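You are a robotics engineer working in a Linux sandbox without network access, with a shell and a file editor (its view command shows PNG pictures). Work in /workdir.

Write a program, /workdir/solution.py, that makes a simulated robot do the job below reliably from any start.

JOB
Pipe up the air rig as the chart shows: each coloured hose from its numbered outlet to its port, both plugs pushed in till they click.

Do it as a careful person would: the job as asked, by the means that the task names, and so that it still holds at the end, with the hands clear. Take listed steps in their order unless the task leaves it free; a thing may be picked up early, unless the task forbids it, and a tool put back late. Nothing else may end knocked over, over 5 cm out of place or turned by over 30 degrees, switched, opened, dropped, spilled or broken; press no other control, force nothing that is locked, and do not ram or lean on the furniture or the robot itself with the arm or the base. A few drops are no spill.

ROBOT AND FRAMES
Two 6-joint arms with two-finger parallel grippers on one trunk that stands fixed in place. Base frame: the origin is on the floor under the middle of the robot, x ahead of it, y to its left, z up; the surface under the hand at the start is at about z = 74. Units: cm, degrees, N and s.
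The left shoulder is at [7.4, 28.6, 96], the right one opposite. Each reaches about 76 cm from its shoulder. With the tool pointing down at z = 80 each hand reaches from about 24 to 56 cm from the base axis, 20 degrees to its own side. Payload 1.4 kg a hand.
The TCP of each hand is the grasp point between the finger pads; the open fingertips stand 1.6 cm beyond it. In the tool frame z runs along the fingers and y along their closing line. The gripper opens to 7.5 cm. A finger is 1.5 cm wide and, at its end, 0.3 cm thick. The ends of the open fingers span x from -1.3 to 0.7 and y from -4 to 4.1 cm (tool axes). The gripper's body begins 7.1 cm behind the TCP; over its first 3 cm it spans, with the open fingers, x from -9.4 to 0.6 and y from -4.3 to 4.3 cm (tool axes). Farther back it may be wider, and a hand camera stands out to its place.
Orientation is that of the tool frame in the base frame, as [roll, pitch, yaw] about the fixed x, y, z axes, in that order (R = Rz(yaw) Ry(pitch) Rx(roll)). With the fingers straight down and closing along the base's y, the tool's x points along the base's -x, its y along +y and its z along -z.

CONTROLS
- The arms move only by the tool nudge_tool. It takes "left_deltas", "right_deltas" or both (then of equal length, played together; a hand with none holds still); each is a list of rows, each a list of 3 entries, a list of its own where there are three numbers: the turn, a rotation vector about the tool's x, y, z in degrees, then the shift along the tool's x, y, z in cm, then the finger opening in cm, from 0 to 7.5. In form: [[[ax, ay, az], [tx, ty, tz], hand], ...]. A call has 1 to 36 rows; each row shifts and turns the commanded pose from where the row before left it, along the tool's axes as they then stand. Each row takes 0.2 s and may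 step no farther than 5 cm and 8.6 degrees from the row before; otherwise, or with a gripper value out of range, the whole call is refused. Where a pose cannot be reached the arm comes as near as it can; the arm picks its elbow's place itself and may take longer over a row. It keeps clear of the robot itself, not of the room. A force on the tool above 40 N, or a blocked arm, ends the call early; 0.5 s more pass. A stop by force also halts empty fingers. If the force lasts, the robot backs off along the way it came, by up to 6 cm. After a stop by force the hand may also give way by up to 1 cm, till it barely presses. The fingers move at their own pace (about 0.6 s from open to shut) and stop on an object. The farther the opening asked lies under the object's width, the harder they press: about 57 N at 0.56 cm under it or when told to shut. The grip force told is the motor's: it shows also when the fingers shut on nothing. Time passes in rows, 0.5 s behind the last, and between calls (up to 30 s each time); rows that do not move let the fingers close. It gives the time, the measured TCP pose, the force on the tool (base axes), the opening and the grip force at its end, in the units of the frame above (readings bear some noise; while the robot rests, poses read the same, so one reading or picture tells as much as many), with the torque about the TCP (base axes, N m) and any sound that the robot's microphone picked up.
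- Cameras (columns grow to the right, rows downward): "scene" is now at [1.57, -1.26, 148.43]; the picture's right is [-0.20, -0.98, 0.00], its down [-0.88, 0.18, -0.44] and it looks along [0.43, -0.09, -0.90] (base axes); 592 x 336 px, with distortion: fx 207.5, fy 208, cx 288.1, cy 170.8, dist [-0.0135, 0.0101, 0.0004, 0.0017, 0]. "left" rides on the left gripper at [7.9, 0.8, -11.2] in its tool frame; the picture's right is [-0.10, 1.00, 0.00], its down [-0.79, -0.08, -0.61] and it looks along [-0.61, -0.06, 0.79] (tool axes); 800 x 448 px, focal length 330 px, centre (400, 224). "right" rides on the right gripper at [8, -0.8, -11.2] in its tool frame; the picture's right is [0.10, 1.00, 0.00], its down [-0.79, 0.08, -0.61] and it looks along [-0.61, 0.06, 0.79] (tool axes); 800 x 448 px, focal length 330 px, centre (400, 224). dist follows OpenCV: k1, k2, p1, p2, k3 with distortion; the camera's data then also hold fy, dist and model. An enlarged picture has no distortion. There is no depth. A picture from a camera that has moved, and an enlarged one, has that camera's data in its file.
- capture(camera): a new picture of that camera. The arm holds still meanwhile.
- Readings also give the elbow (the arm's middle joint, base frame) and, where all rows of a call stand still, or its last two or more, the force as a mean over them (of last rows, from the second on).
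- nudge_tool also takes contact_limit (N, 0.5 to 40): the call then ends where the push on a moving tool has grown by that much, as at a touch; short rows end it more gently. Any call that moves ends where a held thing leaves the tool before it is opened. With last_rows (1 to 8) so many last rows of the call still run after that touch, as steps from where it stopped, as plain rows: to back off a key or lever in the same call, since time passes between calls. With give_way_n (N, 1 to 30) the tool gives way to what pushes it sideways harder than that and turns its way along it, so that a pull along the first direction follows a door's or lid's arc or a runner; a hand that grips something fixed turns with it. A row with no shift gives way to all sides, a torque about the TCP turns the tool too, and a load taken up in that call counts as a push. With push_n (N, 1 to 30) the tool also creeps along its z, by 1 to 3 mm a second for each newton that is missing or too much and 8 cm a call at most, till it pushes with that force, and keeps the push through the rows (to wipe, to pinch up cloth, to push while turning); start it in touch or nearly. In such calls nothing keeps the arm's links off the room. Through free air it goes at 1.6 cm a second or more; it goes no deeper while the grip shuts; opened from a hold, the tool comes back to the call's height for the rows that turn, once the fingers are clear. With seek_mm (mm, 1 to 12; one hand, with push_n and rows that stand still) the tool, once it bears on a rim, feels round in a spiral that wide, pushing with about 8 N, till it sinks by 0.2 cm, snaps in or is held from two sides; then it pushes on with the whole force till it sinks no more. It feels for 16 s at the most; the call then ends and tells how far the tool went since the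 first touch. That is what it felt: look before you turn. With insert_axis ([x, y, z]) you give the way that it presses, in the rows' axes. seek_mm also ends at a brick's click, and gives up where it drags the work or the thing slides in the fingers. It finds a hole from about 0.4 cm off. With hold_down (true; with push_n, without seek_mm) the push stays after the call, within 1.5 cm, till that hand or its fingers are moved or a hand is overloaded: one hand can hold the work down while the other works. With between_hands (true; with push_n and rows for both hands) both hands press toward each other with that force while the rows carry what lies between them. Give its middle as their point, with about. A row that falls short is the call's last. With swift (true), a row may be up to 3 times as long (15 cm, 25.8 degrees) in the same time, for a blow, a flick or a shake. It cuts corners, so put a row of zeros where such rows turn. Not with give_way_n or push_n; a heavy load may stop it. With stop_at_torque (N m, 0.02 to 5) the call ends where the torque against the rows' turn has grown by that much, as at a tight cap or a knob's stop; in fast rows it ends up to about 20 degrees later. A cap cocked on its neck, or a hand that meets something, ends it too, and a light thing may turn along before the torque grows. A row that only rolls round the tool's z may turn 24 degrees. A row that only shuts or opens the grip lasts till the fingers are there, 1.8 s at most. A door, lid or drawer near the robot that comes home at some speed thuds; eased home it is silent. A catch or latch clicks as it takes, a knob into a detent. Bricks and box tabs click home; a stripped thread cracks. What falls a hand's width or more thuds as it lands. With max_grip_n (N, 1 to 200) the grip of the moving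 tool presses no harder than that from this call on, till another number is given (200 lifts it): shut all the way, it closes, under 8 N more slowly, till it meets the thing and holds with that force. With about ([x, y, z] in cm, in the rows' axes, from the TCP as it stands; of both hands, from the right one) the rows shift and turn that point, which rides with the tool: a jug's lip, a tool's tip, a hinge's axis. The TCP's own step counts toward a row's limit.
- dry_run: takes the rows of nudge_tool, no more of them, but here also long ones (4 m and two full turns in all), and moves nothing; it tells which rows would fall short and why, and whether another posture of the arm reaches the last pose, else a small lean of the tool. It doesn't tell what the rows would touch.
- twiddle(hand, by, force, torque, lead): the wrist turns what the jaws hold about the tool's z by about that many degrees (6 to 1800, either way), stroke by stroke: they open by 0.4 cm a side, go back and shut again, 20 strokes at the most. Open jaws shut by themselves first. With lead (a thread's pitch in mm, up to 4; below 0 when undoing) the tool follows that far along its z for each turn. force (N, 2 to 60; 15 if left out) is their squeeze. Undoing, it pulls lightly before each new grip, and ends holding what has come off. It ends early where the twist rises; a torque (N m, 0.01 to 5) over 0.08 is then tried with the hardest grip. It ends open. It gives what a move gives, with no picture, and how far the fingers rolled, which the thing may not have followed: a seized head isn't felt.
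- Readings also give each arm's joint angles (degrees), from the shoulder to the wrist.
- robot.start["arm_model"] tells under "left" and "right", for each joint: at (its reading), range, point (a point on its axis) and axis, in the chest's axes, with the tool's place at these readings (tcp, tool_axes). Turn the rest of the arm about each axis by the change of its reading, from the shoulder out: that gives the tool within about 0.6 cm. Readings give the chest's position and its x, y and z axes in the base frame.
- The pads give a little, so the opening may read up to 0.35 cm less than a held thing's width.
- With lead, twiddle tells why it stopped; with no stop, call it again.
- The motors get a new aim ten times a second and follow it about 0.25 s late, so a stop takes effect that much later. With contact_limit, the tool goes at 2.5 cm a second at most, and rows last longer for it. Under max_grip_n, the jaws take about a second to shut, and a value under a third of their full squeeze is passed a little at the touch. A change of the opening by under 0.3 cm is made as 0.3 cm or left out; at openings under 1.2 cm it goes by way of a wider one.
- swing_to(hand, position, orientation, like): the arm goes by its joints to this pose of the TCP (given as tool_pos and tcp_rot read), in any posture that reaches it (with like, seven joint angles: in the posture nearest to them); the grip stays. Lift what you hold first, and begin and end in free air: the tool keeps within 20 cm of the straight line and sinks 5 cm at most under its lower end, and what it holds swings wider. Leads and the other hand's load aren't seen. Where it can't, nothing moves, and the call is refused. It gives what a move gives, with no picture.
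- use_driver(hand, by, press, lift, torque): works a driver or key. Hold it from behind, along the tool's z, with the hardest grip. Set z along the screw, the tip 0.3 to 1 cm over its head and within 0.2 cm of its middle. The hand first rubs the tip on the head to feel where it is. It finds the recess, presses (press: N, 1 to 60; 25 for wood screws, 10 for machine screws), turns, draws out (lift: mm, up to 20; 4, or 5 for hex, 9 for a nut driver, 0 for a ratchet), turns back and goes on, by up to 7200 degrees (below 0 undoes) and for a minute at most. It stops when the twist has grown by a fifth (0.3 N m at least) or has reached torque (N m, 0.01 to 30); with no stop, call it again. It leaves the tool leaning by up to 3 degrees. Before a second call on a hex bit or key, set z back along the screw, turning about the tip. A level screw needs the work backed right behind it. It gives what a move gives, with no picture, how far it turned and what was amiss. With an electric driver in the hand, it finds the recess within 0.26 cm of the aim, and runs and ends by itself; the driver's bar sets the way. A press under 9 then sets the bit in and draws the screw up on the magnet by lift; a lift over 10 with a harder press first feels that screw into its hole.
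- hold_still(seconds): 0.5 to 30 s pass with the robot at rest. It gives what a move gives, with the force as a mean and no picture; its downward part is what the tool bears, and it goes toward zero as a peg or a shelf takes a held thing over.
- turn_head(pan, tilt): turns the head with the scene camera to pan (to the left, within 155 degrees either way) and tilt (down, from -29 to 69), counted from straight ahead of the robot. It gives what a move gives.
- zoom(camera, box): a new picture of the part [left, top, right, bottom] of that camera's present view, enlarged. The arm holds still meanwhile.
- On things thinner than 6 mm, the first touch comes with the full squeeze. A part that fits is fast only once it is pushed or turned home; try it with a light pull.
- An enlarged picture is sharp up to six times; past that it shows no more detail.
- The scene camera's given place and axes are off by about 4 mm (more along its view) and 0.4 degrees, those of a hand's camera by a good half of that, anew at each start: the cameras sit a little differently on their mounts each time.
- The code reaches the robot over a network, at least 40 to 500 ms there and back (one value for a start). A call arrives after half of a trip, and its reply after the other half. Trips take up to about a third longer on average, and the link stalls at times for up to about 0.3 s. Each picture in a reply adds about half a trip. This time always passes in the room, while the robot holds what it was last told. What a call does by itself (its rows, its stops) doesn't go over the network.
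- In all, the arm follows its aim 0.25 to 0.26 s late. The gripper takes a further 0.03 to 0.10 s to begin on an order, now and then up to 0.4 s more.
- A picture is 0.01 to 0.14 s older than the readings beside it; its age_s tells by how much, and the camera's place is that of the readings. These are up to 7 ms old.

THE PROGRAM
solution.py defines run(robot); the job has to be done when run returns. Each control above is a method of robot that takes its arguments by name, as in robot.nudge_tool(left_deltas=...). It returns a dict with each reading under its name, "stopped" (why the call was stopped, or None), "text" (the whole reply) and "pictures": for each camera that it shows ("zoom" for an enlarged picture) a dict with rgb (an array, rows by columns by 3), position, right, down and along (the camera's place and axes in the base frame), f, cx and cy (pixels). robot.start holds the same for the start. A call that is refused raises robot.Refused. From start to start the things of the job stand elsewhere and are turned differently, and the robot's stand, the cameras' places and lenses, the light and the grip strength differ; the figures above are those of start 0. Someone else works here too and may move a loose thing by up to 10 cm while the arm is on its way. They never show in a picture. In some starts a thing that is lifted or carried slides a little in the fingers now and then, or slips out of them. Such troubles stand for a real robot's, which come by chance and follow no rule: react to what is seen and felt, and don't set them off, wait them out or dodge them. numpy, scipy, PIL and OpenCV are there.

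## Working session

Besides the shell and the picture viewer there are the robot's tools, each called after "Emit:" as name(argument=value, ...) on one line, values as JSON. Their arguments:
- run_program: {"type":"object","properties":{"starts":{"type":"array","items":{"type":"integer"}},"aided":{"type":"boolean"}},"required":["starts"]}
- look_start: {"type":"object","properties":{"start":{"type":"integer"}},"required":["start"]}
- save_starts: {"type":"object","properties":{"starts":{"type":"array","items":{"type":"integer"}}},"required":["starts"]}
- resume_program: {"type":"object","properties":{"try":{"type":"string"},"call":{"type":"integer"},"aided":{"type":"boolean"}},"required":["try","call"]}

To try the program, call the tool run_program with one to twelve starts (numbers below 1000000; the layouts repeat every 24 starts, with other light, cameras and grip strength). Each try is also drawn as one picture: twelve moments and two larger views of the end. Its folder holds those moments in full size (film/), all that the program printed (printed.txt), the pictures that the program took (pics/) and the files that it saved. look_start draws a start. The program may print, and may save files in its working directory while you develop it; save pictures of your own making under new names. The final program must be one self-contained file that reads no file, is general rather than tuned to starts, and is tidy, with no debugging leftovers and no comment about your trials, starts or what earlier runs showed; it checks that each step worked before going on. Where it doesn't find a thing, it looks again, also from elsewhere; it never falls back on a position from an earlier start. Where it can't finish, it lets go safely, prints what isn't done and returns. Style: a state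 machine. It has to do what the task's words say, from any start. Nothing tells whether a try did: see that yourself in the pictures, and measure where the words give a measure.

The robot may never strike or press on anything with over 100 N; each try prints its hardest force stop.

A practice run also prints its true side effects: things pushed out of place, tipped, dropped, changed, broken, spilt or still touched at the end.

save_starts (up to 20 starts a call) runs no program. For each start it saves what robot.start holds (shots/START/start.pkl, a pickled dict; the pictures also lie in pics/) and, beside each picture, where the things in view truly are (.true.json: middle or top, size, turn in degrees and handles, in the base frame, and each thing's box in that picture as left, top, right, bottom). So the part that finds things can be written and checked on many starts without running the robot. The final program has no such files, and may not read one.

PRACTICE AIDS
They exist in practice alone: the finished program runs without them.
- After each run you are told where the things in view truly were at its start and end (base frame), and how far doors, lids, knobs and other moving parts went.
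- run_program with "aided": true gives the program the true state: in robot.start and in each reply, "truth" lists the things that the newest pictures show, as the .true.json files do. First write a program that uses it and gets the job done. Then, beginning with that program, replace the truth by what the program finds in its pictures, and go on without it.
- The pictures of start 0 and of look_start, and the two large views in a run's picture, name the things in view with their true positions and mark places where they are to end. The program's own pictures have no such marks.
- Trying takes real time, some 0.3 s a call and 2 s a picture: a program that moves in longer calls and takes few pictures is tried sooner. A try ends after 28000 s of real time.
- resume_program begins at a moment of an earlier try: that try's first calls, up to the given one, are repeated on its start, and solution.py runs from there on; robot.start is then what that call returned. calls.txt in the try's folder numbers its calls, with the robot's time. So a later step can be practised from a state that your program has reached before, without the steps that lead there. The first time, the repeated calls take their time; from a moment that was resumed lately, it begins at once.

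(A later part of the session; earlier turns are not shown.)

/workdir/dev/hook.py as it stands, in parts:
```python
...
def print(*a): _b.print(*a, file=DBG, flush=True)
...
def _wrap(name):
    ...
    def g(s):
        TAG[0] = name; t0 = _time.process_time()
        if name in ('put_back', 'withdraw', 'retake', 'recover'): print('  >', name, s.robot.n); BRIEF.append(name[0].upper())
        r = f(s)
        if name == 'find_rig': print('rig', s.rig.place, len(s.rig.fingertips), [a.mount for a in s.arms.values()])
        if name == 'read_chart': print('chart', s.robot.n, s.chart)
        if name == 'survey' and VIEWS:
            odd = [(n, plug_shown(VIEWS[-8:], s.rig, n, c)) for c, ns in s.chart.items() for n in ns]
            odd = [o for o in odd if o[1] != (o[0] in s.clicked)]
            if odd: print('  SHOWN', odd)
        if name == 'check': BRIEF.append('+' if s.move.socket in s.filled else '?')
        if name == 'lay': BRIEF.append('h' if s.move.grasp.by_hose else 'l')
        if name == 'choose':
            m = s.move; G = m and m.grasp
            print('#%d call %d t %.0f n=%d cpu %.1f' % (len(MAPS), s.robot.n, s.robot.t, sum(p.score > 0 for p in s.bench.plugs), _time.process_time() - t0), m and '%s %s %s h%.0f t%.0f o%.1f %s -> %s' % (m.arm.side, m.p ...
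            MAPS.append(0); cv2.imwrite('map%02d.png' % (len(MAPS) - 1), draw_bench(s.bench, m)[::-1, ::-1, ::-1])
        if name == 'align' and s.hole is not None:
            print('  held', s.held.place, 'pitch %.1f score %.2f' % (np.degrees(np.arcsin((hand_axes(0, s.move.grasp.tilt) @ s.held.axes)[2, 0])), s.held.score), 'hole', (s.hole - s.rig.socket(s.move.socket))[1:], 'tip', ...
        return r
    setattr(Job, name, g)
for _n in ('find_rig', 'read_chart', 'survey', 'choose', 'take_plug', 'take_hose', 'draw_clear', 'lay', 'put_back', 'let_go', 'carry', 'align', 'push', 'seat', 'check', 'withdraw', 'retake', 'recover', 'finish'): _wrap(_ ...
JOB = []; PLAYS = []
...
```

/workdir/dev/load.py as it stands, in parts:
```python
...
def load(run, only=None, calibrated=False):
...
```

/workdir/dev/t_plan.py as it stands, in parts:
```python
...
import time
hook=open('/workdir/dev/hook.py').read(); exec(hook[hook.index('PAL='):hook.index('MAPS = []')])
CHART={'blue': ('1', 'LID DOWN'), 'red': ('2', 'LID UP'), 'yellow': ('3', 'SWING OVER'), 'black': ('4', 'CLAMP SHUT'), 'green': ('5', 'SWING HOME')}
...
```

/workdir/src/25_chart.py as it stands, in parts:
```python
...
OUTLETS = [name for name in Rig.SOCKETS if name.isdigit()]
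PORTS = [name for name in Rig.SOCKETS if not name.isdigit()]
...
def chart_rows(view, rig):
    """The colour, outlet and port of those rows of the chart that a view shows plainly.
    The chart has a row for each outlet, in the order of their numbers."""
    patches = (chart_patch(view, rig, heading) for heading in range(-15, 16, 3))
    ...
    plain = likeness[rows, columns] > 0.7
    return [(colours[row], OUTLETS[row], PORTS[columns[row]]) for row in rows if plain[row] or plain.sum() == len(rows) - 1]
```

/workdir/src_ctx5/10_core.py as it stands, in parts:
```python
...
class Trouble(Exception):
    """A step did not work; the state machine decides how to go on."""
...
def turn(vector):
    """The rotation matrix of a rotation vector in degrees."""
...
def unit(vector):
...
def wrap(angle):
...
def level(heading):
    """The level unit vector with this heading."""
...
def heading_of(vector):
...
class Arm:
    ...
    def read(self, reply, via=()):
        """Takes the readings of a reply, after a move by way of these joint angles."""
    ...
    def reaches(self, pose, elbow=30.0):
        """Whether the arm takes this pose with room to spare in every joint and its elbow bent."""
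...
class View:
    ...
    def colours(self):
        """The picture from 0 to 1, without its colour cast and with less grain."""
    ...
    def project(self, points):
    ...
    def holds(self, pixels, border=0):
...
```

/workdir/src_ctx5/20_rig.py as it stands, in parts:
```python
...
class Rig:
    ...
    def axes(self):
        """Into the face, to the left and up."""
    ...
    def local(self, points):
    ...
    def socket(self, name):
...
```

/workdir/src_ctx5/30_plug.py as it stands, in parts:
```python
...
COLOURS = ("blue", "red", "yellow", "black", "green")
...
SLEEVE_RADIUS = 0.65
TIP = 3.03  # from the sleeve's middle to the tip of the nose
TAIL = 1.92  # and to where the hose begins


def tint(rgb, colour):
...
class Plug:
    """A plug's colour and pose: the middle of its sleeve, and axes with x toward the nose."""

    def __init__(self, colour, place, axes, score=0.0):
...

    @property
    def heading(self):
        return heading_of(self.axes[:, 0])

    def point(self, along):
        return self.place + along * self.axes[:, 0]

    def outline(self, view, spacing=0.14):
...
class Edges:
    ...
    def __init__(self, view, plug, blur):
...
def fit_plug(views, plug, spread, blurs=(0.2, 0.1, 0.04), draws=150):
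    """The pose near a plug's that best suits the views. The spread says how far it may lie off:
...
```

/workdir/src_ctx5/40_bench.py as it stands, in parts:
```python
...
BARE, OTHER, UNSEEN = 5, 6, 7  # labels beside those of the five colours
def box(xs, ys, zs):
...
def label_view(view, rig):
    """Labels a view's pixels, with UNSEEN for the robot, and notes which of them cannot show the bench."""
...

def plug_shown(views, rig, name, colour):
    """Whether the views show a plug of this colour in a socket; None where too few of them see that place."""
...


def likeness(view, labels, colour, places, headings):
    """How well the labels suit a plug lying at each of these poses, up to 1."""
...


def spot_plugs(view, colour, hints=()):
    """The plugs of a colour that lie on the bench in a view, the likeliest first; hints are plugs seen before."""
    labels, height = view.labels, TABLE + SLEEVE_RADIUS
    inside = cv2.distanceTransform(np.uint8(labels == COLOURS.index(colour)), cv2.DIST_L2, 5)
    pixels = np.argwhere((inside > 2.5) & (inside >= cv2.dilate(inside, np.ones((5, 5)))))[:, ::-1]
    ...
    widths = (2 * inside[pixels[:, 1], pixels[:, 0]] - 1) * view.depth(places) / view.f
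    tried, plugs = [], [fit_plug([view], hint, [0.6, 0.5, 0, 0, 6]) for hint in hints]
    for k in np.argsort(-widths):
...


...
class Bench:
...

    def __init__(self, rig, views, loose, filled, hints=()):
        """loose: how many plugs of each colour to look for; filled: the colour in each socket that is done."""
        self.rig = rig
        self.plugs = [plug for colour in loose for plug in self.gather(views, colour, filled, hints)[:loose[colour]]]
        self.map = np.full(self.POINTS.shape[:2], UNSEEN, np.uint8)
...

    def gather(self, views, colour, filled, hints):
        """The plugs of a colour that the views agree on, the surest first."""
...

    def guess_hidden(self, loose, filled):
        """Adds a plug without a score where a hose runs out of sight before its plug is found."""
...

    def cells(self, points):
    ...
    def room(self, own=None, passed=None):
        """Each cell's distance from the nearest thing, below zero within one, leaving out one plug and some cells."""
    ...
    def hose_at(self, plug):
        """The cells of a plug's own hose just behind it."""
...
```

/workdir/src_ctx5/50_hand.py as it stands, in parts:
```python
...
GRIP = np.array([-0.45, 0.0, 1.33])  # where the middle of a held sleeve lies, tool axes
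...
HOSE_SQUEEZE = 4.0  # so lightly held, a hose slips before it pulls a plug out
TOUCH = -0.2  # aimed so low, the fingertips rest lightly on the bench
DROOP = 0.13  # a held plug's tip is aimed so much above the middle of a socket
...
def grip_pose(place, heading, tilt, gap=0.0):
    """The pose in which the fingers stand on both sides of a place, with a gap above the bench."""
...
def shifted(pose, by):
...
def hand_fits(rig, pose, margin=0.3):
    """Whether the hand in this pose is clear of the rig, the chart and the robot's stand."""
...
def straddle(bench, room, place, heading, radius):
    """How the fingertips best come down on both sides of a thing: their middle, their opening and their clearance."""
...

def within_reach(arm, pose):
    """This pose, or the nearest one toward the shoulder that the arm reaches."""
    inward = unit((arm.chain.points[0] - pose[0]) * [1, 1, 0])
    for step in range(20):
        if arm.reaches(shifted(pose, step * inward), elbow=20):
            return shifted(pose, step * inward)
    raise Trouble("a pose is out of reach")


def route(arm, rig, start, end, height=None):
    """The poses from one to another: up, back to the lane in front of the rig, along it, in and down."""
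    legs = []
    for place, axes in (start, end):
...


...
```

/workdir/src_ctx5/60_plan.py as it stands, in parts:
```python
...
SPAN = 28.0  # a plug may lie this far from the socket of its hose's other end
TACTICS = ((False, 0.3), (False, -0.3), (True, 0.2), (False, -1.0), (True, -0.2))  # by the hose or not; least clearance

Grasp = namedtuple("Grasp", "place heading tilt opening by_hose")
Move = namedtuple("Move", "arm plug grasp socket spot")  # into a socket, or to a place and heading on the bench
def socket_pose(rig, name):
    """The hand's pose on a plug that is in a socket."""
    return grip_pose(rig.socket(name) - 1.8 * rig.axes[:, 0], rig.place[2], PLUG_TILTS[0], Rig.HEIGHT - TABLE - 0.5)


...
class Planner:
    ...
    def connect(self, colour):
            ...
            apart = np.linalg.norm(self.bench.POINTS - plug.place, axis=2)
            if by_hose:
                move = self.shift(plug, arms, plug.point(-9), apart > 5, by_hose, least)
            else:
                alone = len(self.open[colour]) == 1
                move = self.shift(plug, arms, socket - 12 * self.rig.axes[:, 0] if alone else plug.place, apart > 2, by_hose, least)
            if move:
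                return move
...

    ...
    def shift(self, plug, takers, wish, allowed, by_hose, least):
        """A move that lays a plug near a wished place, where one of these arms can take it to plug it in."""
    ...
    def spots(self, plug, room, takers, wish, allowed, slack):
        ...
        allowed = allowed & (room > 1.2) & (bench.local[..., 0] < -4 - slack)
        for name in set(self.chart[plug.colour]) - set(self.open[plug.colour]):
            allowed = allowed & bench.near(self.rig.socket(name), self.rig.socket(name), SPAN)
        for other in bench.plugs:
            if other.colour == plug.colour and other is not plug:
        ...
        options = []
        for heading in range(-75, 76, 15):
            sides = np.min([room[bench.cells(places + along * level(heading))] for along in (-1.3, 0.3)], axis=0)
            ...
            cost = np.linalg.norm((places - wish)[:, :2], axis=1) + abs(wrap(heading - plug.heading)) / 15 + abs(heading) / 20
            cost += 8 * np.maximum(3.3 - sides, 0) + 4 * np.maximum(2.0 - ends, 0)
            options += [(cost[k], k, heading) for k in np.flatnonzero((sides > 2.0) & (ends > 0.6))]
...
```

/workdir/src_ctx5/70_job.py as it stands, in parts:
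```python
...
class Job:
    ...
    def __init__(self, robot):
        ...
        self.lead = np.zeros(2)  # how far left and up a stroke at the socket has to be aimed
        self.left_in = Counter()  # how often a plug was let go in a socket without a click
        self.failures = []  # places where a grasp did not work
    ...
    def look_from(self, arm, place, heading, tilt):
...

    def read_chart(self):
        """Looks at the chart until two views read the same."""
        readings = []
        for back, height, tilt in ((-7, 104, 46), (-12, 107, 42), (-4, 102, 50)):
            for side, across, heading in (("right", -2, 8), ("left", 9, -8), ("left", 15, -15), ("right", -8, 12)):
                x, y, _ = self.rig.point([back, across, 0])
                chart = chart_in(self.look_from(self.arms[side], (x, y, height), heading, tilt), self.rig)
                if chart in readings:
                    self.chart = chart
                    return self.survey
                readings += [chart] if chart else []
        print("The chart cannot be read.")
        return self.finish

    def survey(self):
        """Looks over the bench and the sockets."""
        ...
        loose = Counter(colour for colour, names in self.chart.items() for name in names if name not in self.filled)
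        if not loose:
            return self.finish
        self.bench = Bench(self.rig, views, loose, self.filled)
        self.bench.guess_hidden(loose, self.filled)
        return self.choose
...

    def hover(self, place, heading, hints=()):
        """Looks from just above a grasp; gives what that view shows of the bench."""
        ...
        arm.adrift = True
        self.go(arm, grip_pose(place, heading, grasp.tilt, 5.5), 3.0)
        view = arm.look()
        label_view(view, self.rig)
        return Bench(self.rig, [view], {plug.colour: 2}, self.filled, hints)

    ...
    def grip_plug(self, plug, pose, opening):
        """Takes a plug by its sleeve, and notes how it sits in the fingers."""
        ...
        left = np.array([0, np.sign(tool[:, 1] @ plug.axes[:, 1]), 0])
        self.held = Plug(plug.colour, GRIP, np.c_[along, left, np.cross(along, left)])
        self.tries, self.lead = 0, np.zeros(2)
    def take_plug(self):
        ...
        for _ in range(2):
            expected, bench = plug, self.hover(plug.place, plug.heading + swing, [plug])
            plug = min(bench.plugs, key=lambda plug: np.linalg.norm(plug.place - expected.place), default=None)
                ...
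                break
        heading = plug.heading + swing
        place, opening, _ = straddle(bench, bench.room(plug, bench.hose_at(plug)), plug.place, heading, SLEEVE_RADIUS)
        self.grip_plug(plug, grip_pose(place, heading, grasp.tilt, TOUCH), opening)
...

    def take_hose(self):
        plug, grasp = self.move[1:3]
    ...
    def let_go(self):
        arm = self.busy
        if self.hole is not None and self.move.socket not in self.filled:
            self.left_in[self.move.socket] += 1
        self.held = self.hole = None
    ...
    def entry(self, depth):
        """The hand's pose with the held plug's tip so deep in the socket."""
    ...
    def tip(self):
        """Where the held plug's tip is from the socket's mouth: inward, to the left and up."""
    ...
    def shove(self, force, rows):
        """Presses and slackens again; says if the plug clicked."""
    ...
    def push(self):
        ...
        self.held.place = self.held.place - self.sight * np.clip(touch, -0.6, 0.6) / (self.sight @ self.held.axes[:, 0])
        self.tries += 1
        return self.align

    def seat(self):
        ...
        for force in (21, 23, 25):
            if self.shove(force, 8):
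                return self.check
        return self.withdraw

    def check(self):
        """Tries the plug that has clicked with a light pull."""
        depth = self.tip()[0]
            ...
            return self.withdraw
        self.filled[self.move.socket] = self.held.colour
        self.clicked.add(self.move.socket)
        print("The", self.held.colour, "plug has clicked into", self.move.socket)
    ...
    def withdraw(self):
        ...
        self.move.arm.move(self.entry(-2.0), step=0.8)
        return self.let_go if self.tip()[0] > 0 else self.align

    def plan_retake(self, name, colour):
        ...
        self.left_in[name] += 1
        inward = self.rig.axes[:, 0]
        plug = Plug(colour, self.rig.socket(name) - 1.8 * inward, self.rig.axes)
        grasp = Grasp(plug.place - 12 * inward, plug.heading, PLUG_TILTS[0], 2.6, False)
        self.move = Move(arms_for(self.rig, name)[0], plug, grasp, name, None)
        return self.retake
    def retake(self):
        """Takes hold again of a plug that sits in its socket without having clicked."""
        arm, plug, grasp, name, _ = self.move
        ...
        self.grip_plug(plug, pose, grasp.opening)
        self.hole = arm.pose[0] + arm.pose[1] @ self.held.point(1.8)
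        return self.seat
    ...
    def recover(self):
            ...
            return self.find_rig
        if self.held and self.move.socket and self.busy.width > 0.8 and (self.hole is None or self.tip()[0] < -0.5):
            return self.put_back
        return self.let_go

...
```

```bash
cd /workdir && cat > dev/ed.py <<'E'
def sub(f,a,b):
    f='/workdir/src/'+f if '/' not in f else f
    s=open(f).read(); assert s.count(a)==1,(f,a[:60],s.count(a)); open(f,'w').write(s.replace(a,b))
def between(f,a,z,b):
    f='/workdir/src/'+f if '/' not in f else f
    s=open(f).read(); assert s.count(a)==1,(f,a,s.count(a)); i=s.index(a); j=s.index(z,i+1) if z else len(s); open(f,'w').write(s[:i]+b+s[j:])
E
cd dev && python - <<'E'
from ed import *
f='70_job.py'
between(f,'    def read_chart(self):','    def survey(self):','''    def read_chart(self):
        """Looks at the chart until each of its rows has been read the same from two places."""
        votes = Counter()
        for back, height, tilt in ((-7, 104, 46), (-12, 107, 42), (-4, 102, 50)):
            for side, across, heading in (("right", -2, 8), ("left", 9, -8), ("left", 15, -15), ("right", -8, 12)):
                x, y, _ = self.rig.point([back, across, 0])
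                votes.update(chart_rows(self.look_from(self.arms[side], (x, y, height), heading, tilt), self.rig))
                rows = sorted(row for row, count in votes.most_common(len(OUTLETS)) if count >= 2)
                if len({entry for row in rows for entry in row}) == 3 * len(OUTLETS):
                    self.chart = {colour: (outlet, port) for outlet, colour, port in rows}
                    return self.survey
        print("The chart cannot be read.")
        return self.finish

''')
sub('25_chart.py','(colours[row], OUTLETS[row], PORTS','(OUTLETS[row], colours[row], PORTS')
sub('25_chart.py','"""The colour, outlet and port of','"""The outlet, colour and port of')

f='40_bench.py'
sub(f,'''def spot_plugs(view, colour, hints=()):
    """The plugs of a colour that lie on the bench in a view, the likeliest first; hints are plugs seen before."""
    labels, height = view.labels, TABLE + SLEEVE_RADIUS
''','''def spot_plugs(view, colour, hint=None):
    """The plugs of a colour that lie on the bench in a view, the likeliest first; the hint is a plug seen before."""
    labels, height = view.labels, hint.place[2] if hint else TABLE + SLEEVE_RADIUS
''')
sub(f,'''[fit_plug([view], hint, [0.6, 0.5, 0, 0, 6]) for hint in hints]''','''[fit_plug([view], hint, [0.6, 0.5, 0, min(8 * hint.rise, 8), 6])] if hint else []''')
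sub(f,'def __init__(self, rig, views, loose, filled, hints=()):','def __init__(self, rig, views, loose, filled, hint=None):')
sub(f,'self.gather(views, colour, filled, hints)[','self.gather(views, colour, filled, hint)[')
between(f,'    def gather(self','    def guess_hidden','''    def gather(self, views, colour, filled, hint):
        """The plugs of a colour that the views agree on, the surest first. Where the lines of sight
        to one meet well above the bench, it lies on other hoses."""
        sockets = [self.rig.socket(name) - 1.8 * self.rig.axes[:, 0] for name in filled if filled[name] == colour]
        rises, found, ranked = np.arange(0, 2.6, 0.1), [], []
        for view in views:
            for plug in spot_plugs(view, colour, hint):
                sight = view.position - plug.place
                if all(np.linalg.norm(np.cross(unit(sight), place - view.position)) > 1.6 for place in sockets):
                    weight = plug.score * (30 / np.linalg.norm(sight)) ** 0.5
                    found.append((weight, plug, plug.place + np.outer(rises, sight / sight[2])))
        found.sort(key=lambda sighting: -sighting[0])
        while found:
            weights, plugs, lines = zip(*found)
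            apart = np.linalg.norm(lines - lines[0], axis=2)
            meeting = np.argmax(weights @ np.exp(-(apart / 0.6) ** 2) - 0.1 * rises)
            same = apart[:, meeting] < 1.25
            plugs[0].place = lines[0][max(meeting - 3, 0)]
            ranked.append((weights[0] + 0.3 * same @ weights, plugs[0]))
            found = list(itertools.compress(found, ~same))
        return [plug for weight, plug in sorted(ranked, key=lambda pair: -pair[0]) if weight > 0.45]

''')
sub('30_plug.py','''    def point(self, along):
        return self.place + along''','''    @property
    def rise(self):
        """How far above the bench it lies."""
        return max(self.place[2] - TABLE - SLEEVE_RADIUS, 0.0)

    def point(self, along):
        return self.place + along''')

f='50_hand.py'
between(f,'def within_reach(','def route(','''def within_reach(arm, pose):
    """This pose, or the nearest one that the arm reaches: toward its shoulder, or with the hand turned."""
    inward = unit((arm.chain.points[0] - pose[0]) * [1, 1, 0])
    changes = itertools.product(range(20), (0, -10, 10, -30, 30, -60, 60))
    for step, swing in sorted(changes, key=lambda change: change[0] + abs(change[1])):
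        near = pose[0] + step * inward, turn(swing * UP) @ pose[1]
        if arm.reaches(near, elbow=20):
            return near
    raise Trouble("a pose is out of reach")


''')
sub(f,'''TOUCH = -0.2''','''SET_BACK = 0.15  # a sleeve is taken so far behind its middle, which keeps the fingers off the rig
TOUCH = -0.2''')

f='70_job.py'
sub(f,'def hover(self, place, heading, hints=()):','def hover(self, place, heading, hint=None):')
sub(f,'grip_pose(place, heading, grasp.tilt, 5.5), 3.0)','grip_pose(place, heading, grasp.tilt, 5.5 + plug.rise), 3.0)')
sub(f,'self.filled, hints)','self.filled, hint)')
sub(f,'plug.heading + swing, [plug])','plug.heading + swing, plug)')
sub(f,'Plug(plug.colour, GRIP, np.c_','Plug(plug.colour, GRIP + SET_BACK * along, np.c_')
between(f,'''        heading = plug.heading + swing
        place, opening''','    def take_hose','''        heading, room = plug.heading + swing, bench.room(plug, bench.hose_at(plug))
        place, opening, _ = straddle(bench, room, plug.point(-SET_BACK), heading, SLEEVE_RADIUS)
        self.grip_plug(plug, grip_pose(place, heading, grasp.tilt, TOUCH + plug.rise), opening)
        self.failures.pop()
        return self.draw_back

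    def draw_back(self):
        """Draws the plug back before it is lifted, so that its nose does not take another hose along."""
        arm = self.move.arm
        back = -level(heading_of(arm.pose[1] @ self.held.axes[:, 0]))
        for distance in (4, 3, 2):
            pose = shifted(arm.pose, distance * back + 0.7 * UP)
            if arm.reaches(pose) and hand_fits(self.rig, pose):
                arm.move(pose, step=1.0)
                break
        return self.carry if self.move.socket else self.lay

''')
sub(f,'''        """Tries the plug that has clicked with a light pull."""''','''        """Tries the plug that has clicked with a light pull, and presses it up again."""''')
sub(f,'''            return self.withdraw
        self.filled[''','''            return self.withdraw
        self.shove(12, 3)
        self.filled[''')
sub(f,'''        return self.let_go if self.tip()[0] > 0 else self.align''','''        if self.tip()[0] > 0:
            return self.let_go
        return self.align if self.tries < 2 else self.put_back''')
sub(f,'''        if self.held and self.move.socket and self.busy.width > 0.8 and (self.hole is None or self.tip()[0] < -0.5):
            return self.put_back
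''','''        if self.held and self.busy.width > 0.8 and (self.hole is None or self.tip()[0] < -0.5):
            if self.move.socket or self.move.spot[0] is not self.move.grasp.place:
                return self.put_back
''')
sub(f,'plug = Plug(colour, self.rig.socket(name) - 1.8 * inward','plug = Plug(colour, self.rig.socket(name) - 1.8 * inward')

f='60_plan.py'
sub(f,'''            if by_hose:
                move = self.shift(plug, arms, plug.point(-9), apart > 5, by_hose, least)
            else:
                alone = len(self.open[colour]) == 1
                move = self.shift(plug, arms, socket - 12 * self.rig.axes[:, 0] if alone else plug.place, apart > 2, by_hose, least)
''','''            move = self.shift(plug, arms, plug.point(-9 if by_hose else 0), apart > (5 if by_hose else 2), by_hose, least)
''')
between(f,'''        for name in set(self.chart[plug.colour])''','''        for other in bench.plugs:''','''        anchors = [self.rig.socket(name) for name in self.chart[plug.colour] if name not in self.open[plug.colour]]
        for anchor in anchors:
            allowed = allowed & bench.near(anchor, anchor, SPAN)
''')
between(f,'''        for heading in range(-75''','''            cost += 8 *''','''        for heading in range(-90, 91, 15):
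            sides = np.min([room[bench.cells(places + along * level(heading))] for along in (-1.3, 0.3)], axis=0)
            ends = np.min([room[bench.cells(places + along * level(heading))] for along in (-3, 2.8)], axis=0)
            cost = np.linalg.norm((places - wish)[:, :2], axis=1) + abs(wrap(heading - plug.heading)) / 15 + abs(heading) / 20
            for anchor in anchors:
                chord = heading_of((places - anchor + 4 * self.rig.axes[:, 0]).T)
                cost += np.abs(heading - chord + np.sign(chord) * SPRING) / 3
''')
sub(f,'''TACTICS = ''','''SPRING = 55.0  # and left to itself, it points so many degrees forward of the line from there
TACTICS = ''')
sub('/workdir/dev/hook.py',"'take_hose', 'draw_clear'","'take_hose', 'draw_back', 'draw_clear'")
sub('/workdir/dev/hook.py',"m.arm.side, m.plug.colour, G.place[:2], G.heading","m.arm.side, m.plug.colour + (' r%.1f' % m.plug.rise) * int(m.plug.rise > 0.15), G.place[:2], G.heading")
sub('/workdir/dev/t_plan.py',"m.arm.side, m.plug.colour, G.place[:2], G.heading","m.arm.side, m.plug.colour + (' r%.1f' % m.plug.rise) * int(m.plug.rise > 0.15), G.place[:2], G.heading")
E
OMP_NUM_THREADS=1 python t_plan.py 027_start9:10,13 027_start4:10 026_start5:11 024_start2:10 027_start1:8,11 027_start3:9 027_start11:11
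```

```text
027_start9 10 0.1s left yellow [49.65 23.81] h31 t39 o3.0  -> (array([42., 18.]), 60) []
027_start9 13 0.3s left yellow [ 21.27 -10.9 ] h-166 t35 o1.5  -> (array([ 33., -18.]), -60) []
027_start4 10 0.1s left yellow [41.68 31.68] h46 t30 o3.0  -> (array([29., 25.]), 75) []
026_start5 11 0.1s left yellow [44.45 25.12] h37 t30 o3.0  -> (array([38., 19.]), 45) []
024_start2 10 0.1s left yellow [40.89 29.15] h43 t30 o3.0  -> (array([28., 24.]), 75) []
027_start1 8 0.1s right yellow r0.8 [33.76 18.22] h102 t30 o2.1  -> 3 []
027_start1 11 0.0s right yellow r1.1 [32.74 14.34] h76 t30 o2.0  -> SWING OVER []
027_start3 9 0.7s left yellow [45.17 29.48] h28 t15 o2.4 HOSE -> (array([32.37,  6.74]), 63) []
027_start11 11 0.0s right yellow r0.4 [34.53 20.17] h81 t30 o2.8  -> SWING OVER []
```

View /workdir/v/a.png

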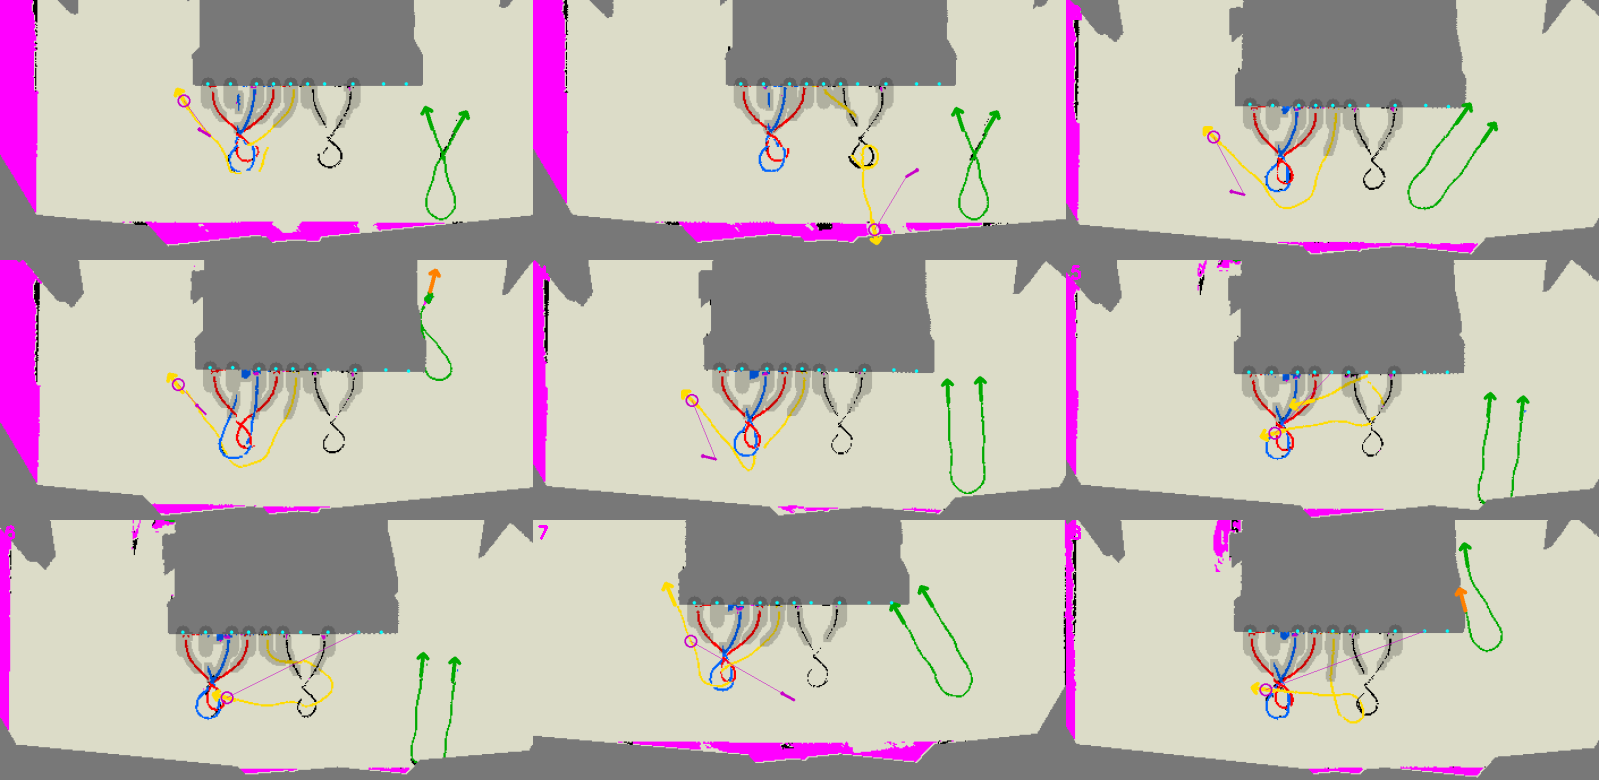

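```bash
cd /workdir/dev && cat > t_home.py <<'E'
from load import *
CHART={'blue': ('1', 'LID DOWN'), 'red': ('2', 'LID UP'), 'yellow': ('3', 'SWING OVER'), 'black': ('4', 'CLAMP SHUT'), 'green': ('5', 'SWING HOME')}
for run in sys.argv[1:]:
    d=pickle.load(open(f'/workdir/runs/{run}/log.pkl','rb')); n=len(d['log']); idx=[i for i,l in enumerate(d['log']) if l['tag']=='survey'][-8:]
    arms,views=load(run,lambda i,l:i in idx,True); rig=Rig(arms); rig.place=views[-1].log['rig']
    arms['left'].other,arms['right'].other=arms['right'],arms['left']
    fil={n:c for c,ns in CHART.items() for n in ns}
    R=[]
    for v in views:
        for s,a in arms.items(): a.q=v.log['qs'][s]
        label_view(v,rig); row=[]
        for name in Rig.SOCKETS:
            p=Plug(fil[name],rig.socket(name)-1.65*rig.axes[:,0],rig.axes); px=v.project(np.array([p.point(-2),p.point(1.5)]))
            ok=v.holds(px,8).all() and (v.rig_labels[tuple(np.int32(px).T[::-1])]!=UNSEEN).all() and np.linalg.norm(p.place-v.position)<45
            if ok: q=fit_plug([v],p,[0.3,0.2,0,0,1],(0.1,0.04),80); ok=q.score>0.3
            row.append(rig.local(q.place)[0] if ok else np.nan)
        R.append(row)
    R=np.array(R); R=R[np.isfinite(R).sum(1)>=3]; D=R-np.nanmedian(R,axis=1,keepdims=True)
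    print(run,np.nanmedian(R).round(2),np.nanmedian(D,axis=0),np.isfinite(D).sum(0))
E
OMP_NUM_THREADS=1 python t_home.py 027_start4 027_start9 027_start1 027_start3 027_start7 027_start11 027_start8 026_start0 026_start5 026_start13 2>&1 | grep -v Warn
```

```text
  print(run,np.nanmedian(R).round(2),np.nanmedian(D,axis=0),np.isfinite(D).sum(0))
027_start4 -1.85 [ 0.03  0.   -0.02  0.04  0.02 -0.03 -0.22 -0.03  0.03 -0.  ] [3 1 3 4 4 3 3 3 3 2]
027_start9 -1.74 [ 0.07  0.05  0.03  0.02 -0.15 -0.09   nan -0.06   nan   nan] [2 1 4 4 4 3 0 2 0 0]
027_start1 -1.86 [ 0.11  0.01 -0.03  0.02 -0.01  0.   -0.01  0.02  0.01 -0.03] [3 1 3 4 4 4 3 2 3 2]
027_start3 -1.83 [ 0.08   nan -0.02  0.03 -0.01 -0.02 -0.08  0.02 -0.    0.02] [2 0 2 4 4 4 2 3 3 3]
027_start7 -1.74 [ 0.01  0.02  0.02  0.01 -0.01 -0.   -0.02  0.   -0.01 -0.03] [2 1 2 4 4 4 3 3 3 2]
027_start11 -1.84 [ 0.12  0.    0.    0.04 -0.01 -0.04 -0.03 -0.01  0.01 -0.07] [3 1 3 4 4 3 2 3 3 2]
027_start8 -1.69 [ 0.07 -0.06 -0.02  0.02 -0.   -0.   -0.01 -0.05  0.03  0.01] [2 1 2 4 4 3 2 3 3 2]
026_start0 -1.94 [ 0.    0.05  0.01  0.    0.   -0.07 -0.07 -0.01 -0.    0.04] [3 1 4 4 4 3 2 3 3 2]
026_start5 -2.01 [ 0.04 -0.04 -0.02  0.02 -0.01 -0.01 -0.01 -0.02  0.02 -0.01] [3 1 4 4 4 3 3 3 3 2]
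026_start13 -1.64 [-0.02  0.   -0.03  0.    0.   -0.02  0.    0.   -0.02  0.01] [2 1 2 4 4 4 1 3 3 2]
```

```bash
cd /workdir/dev && python - <<'E'
from ed import *
f='40_bench.py'
between(f,'def plug_shown(','def likeness(','''def socket_labels(view, rig, name):
    """The labels of a view where a socket's plug would have its sleeve; None unless it shows that place well."""
    points = rig.socket(name) + box((-2.5, -2.1, -1.7, -1.3), (-0.25, 0, 0.25), (0.3,)) @ rig.axes.T
    pixels = view.project(points)
    if np.linalg.norm(points[0] - view.position) > 50 or not view.holds(pixels, 2).all():
        return None
    labels = view.rig_labels[tuple(np.int32(np.round(pixels)).T[::-1])]
    return None if (labels == UNSEEN).any() else labels


def plug_shown(views, rig, name, colour):
    """Whether the views show a plug of this colour in a socket; None where too few of them see that place."""
    seen = [socket_labels(view, rig, name) for view in views]
    shares = [np.mean(labels == COLOURS.index(colour)) for labels in seen if labels is not None]
    return bool(np.median(shares) > 0.45) if len(shares) >= 2 else None


def seated_plug(rig, name, colour):
    return Plug(colour, rig.socket(name) - SEATED * rig.axes[:, 0], rig.axes)


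def proud_plugs(views, rig, filled):
    """The sockets whose plugs stand out farther than the others do."""
    excess = {name: [] for name in filled}
    for view in views:
        plugs = {name: fit_plug([view], seated_plug(rig, name, colour), [0.3, 0.2, 0, 0, 1], (0.1, 0.04), 80)
                 for name, colour in filled.items() if socket_labels(view, rig, name) is not None}
        depths = {name: rig.local(plug.place)[0] for name, plug in plugs.items() if plug.score > 0.3}
        if len(depths) >= 3:
            for name, depth in depths.items():
                excess[name].append(np.median(list(depths.values())) - depth)
    return [name for name in filled if excess[name] and np.median(excess[name]) > 0.11]


''')
sub(f,'''[self.rig.socket(name) - 1.8 * self.rig.axes[:, 0] for name in filled if filled[name] == colour]
        rises''','''[seated_plug(self.rig, name, colour).place for name in filled if filled[name] == colour]
        rises''')
sub('30_plug.py','''TAIL = 1.92  # and to where the hose begins
''','''TAIL = 1.92  # and to where the hose begins
SEATED = 1.8  # and to the mouth of the socket that it is in
''')
sub('60_plan.py','rig.socket(name) - 1.8 * rig.axes','rig.socket(name) - SEATED * rig.axes')
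f='70_job.py'
s=open('/workdir/src/'+f).read().replace('left_in','doubts'); open('/workdir/src/'+f,'w').write(s)
sub(f,'# how often a plug was let go in a socket without a click','# how often the plug in a socket was let go without a click, or taken hold of again')
sub(f,'''        if not loose:
            return self.finish
''','''        if not loose:
            proud = [name for name in proud_plugs(views, self.rig, self.filled) if self.doubts[name] < 2]
            return self.plan_retake(proud[0], self.filled[proud[0]]) if proud else self.finish
''')
sub(f,'''            if self.shove(force, 8):
                return self.check
        return self.withdraw''','''            if self.shove(force, 8) or self.move.socket in self.clicked:
                return self.check
        return self.withdraw''')
sub(f,'''        self.tries += 1
        self.move.arm.move(self.entry(-2.0)''','''        self.tries += 1
        self.clicked.discard(self.move.socket)
        self.move.arm.move(self.entry(-2.0)''')
sub(f,'self.move.socket not in self.filled:\n            self.doubts','self.move.socket not in self.clicked:\n            self.doubts')
sub(f,'''        self.filled[self.move.socket] = self.held.colour
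''','')
between(f,'''        inward = self.rig.axes[:, 0]
        plug = Plug''','''        self.move = Move(arms_for''','''        plug = seated_plug(self.rig, name, colour)
        grasp = Grasp(plug.point(-12), plug.heading, PLUG_TILTS[0], 2.6, False)
''')
sub(f,'self.held.point(1.8)','self.held.point(SEATED)')
sub(f,'"""Takes hold again of a plug that sits in its socket without having clicked."""','"""Takes hold again of a plug that sits in its socket but is not home."""')
sub('/workdir/dev/hook.py',"'+' if s.move.socket in s.filled else '?'","'+' if r.__name__ != 'withdraw' and r != s.withdraw else '?'")
sub('/workdir/dev/hook.py',"BRIEF.append(name[0].upper())","BRIEF.append('T' if name == 'retake' else name[0].upper())")
E
cat > t_home2.py <<'E'
from load import *
CHART={'blue': ('1', 'LID DOWN'), 'red': ('2', 'LID UP'), 'yellow': ('3', 'SWING OVER'), 'black': ('4', 'CLAMP SHUT'), 'green': ('5', 'SWING HOME')}
for run in sys.argv[1:]:
    d=pickle.load(open(f'/workdir/runs/{run}/log.pkl','rb')); n=len(d['log']); idx=[i for i,l in enumerate(d['log']) if l['tag']=='survey'][-8:]
    arms,views=load(run,lambda i,l:i in idx,True); rig=Rig(arms); rig.place=views[-1].log['rig']
    arms['left'].other,arms['right'].other=arms['right'],arms['left']
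    for v in views:
        for s,a in arms.items(): a.q=v.log['qs'][s]
        label_view(v,rig)
    print(run,proud_plugs(views,rig,{n:c for c,ns in CHART.items() for n in ns}))
E
OMP_NUM_THREADS=1 python t_home2.py 027_start4 027_start9 027_start1 027_start3 027_start7 027_start11 027_start8 026_start0 026_start5 026_start13; cd ..; sh dev/b.sh
```

```text
027_start4 ['5']
027_start9 ['3']
027_start1 []
027_start3 []
027_start7 []
027_start11 ['SWING HOME']
027_start8 []
026_start0 []
026_start5 []
026_start13 []
```

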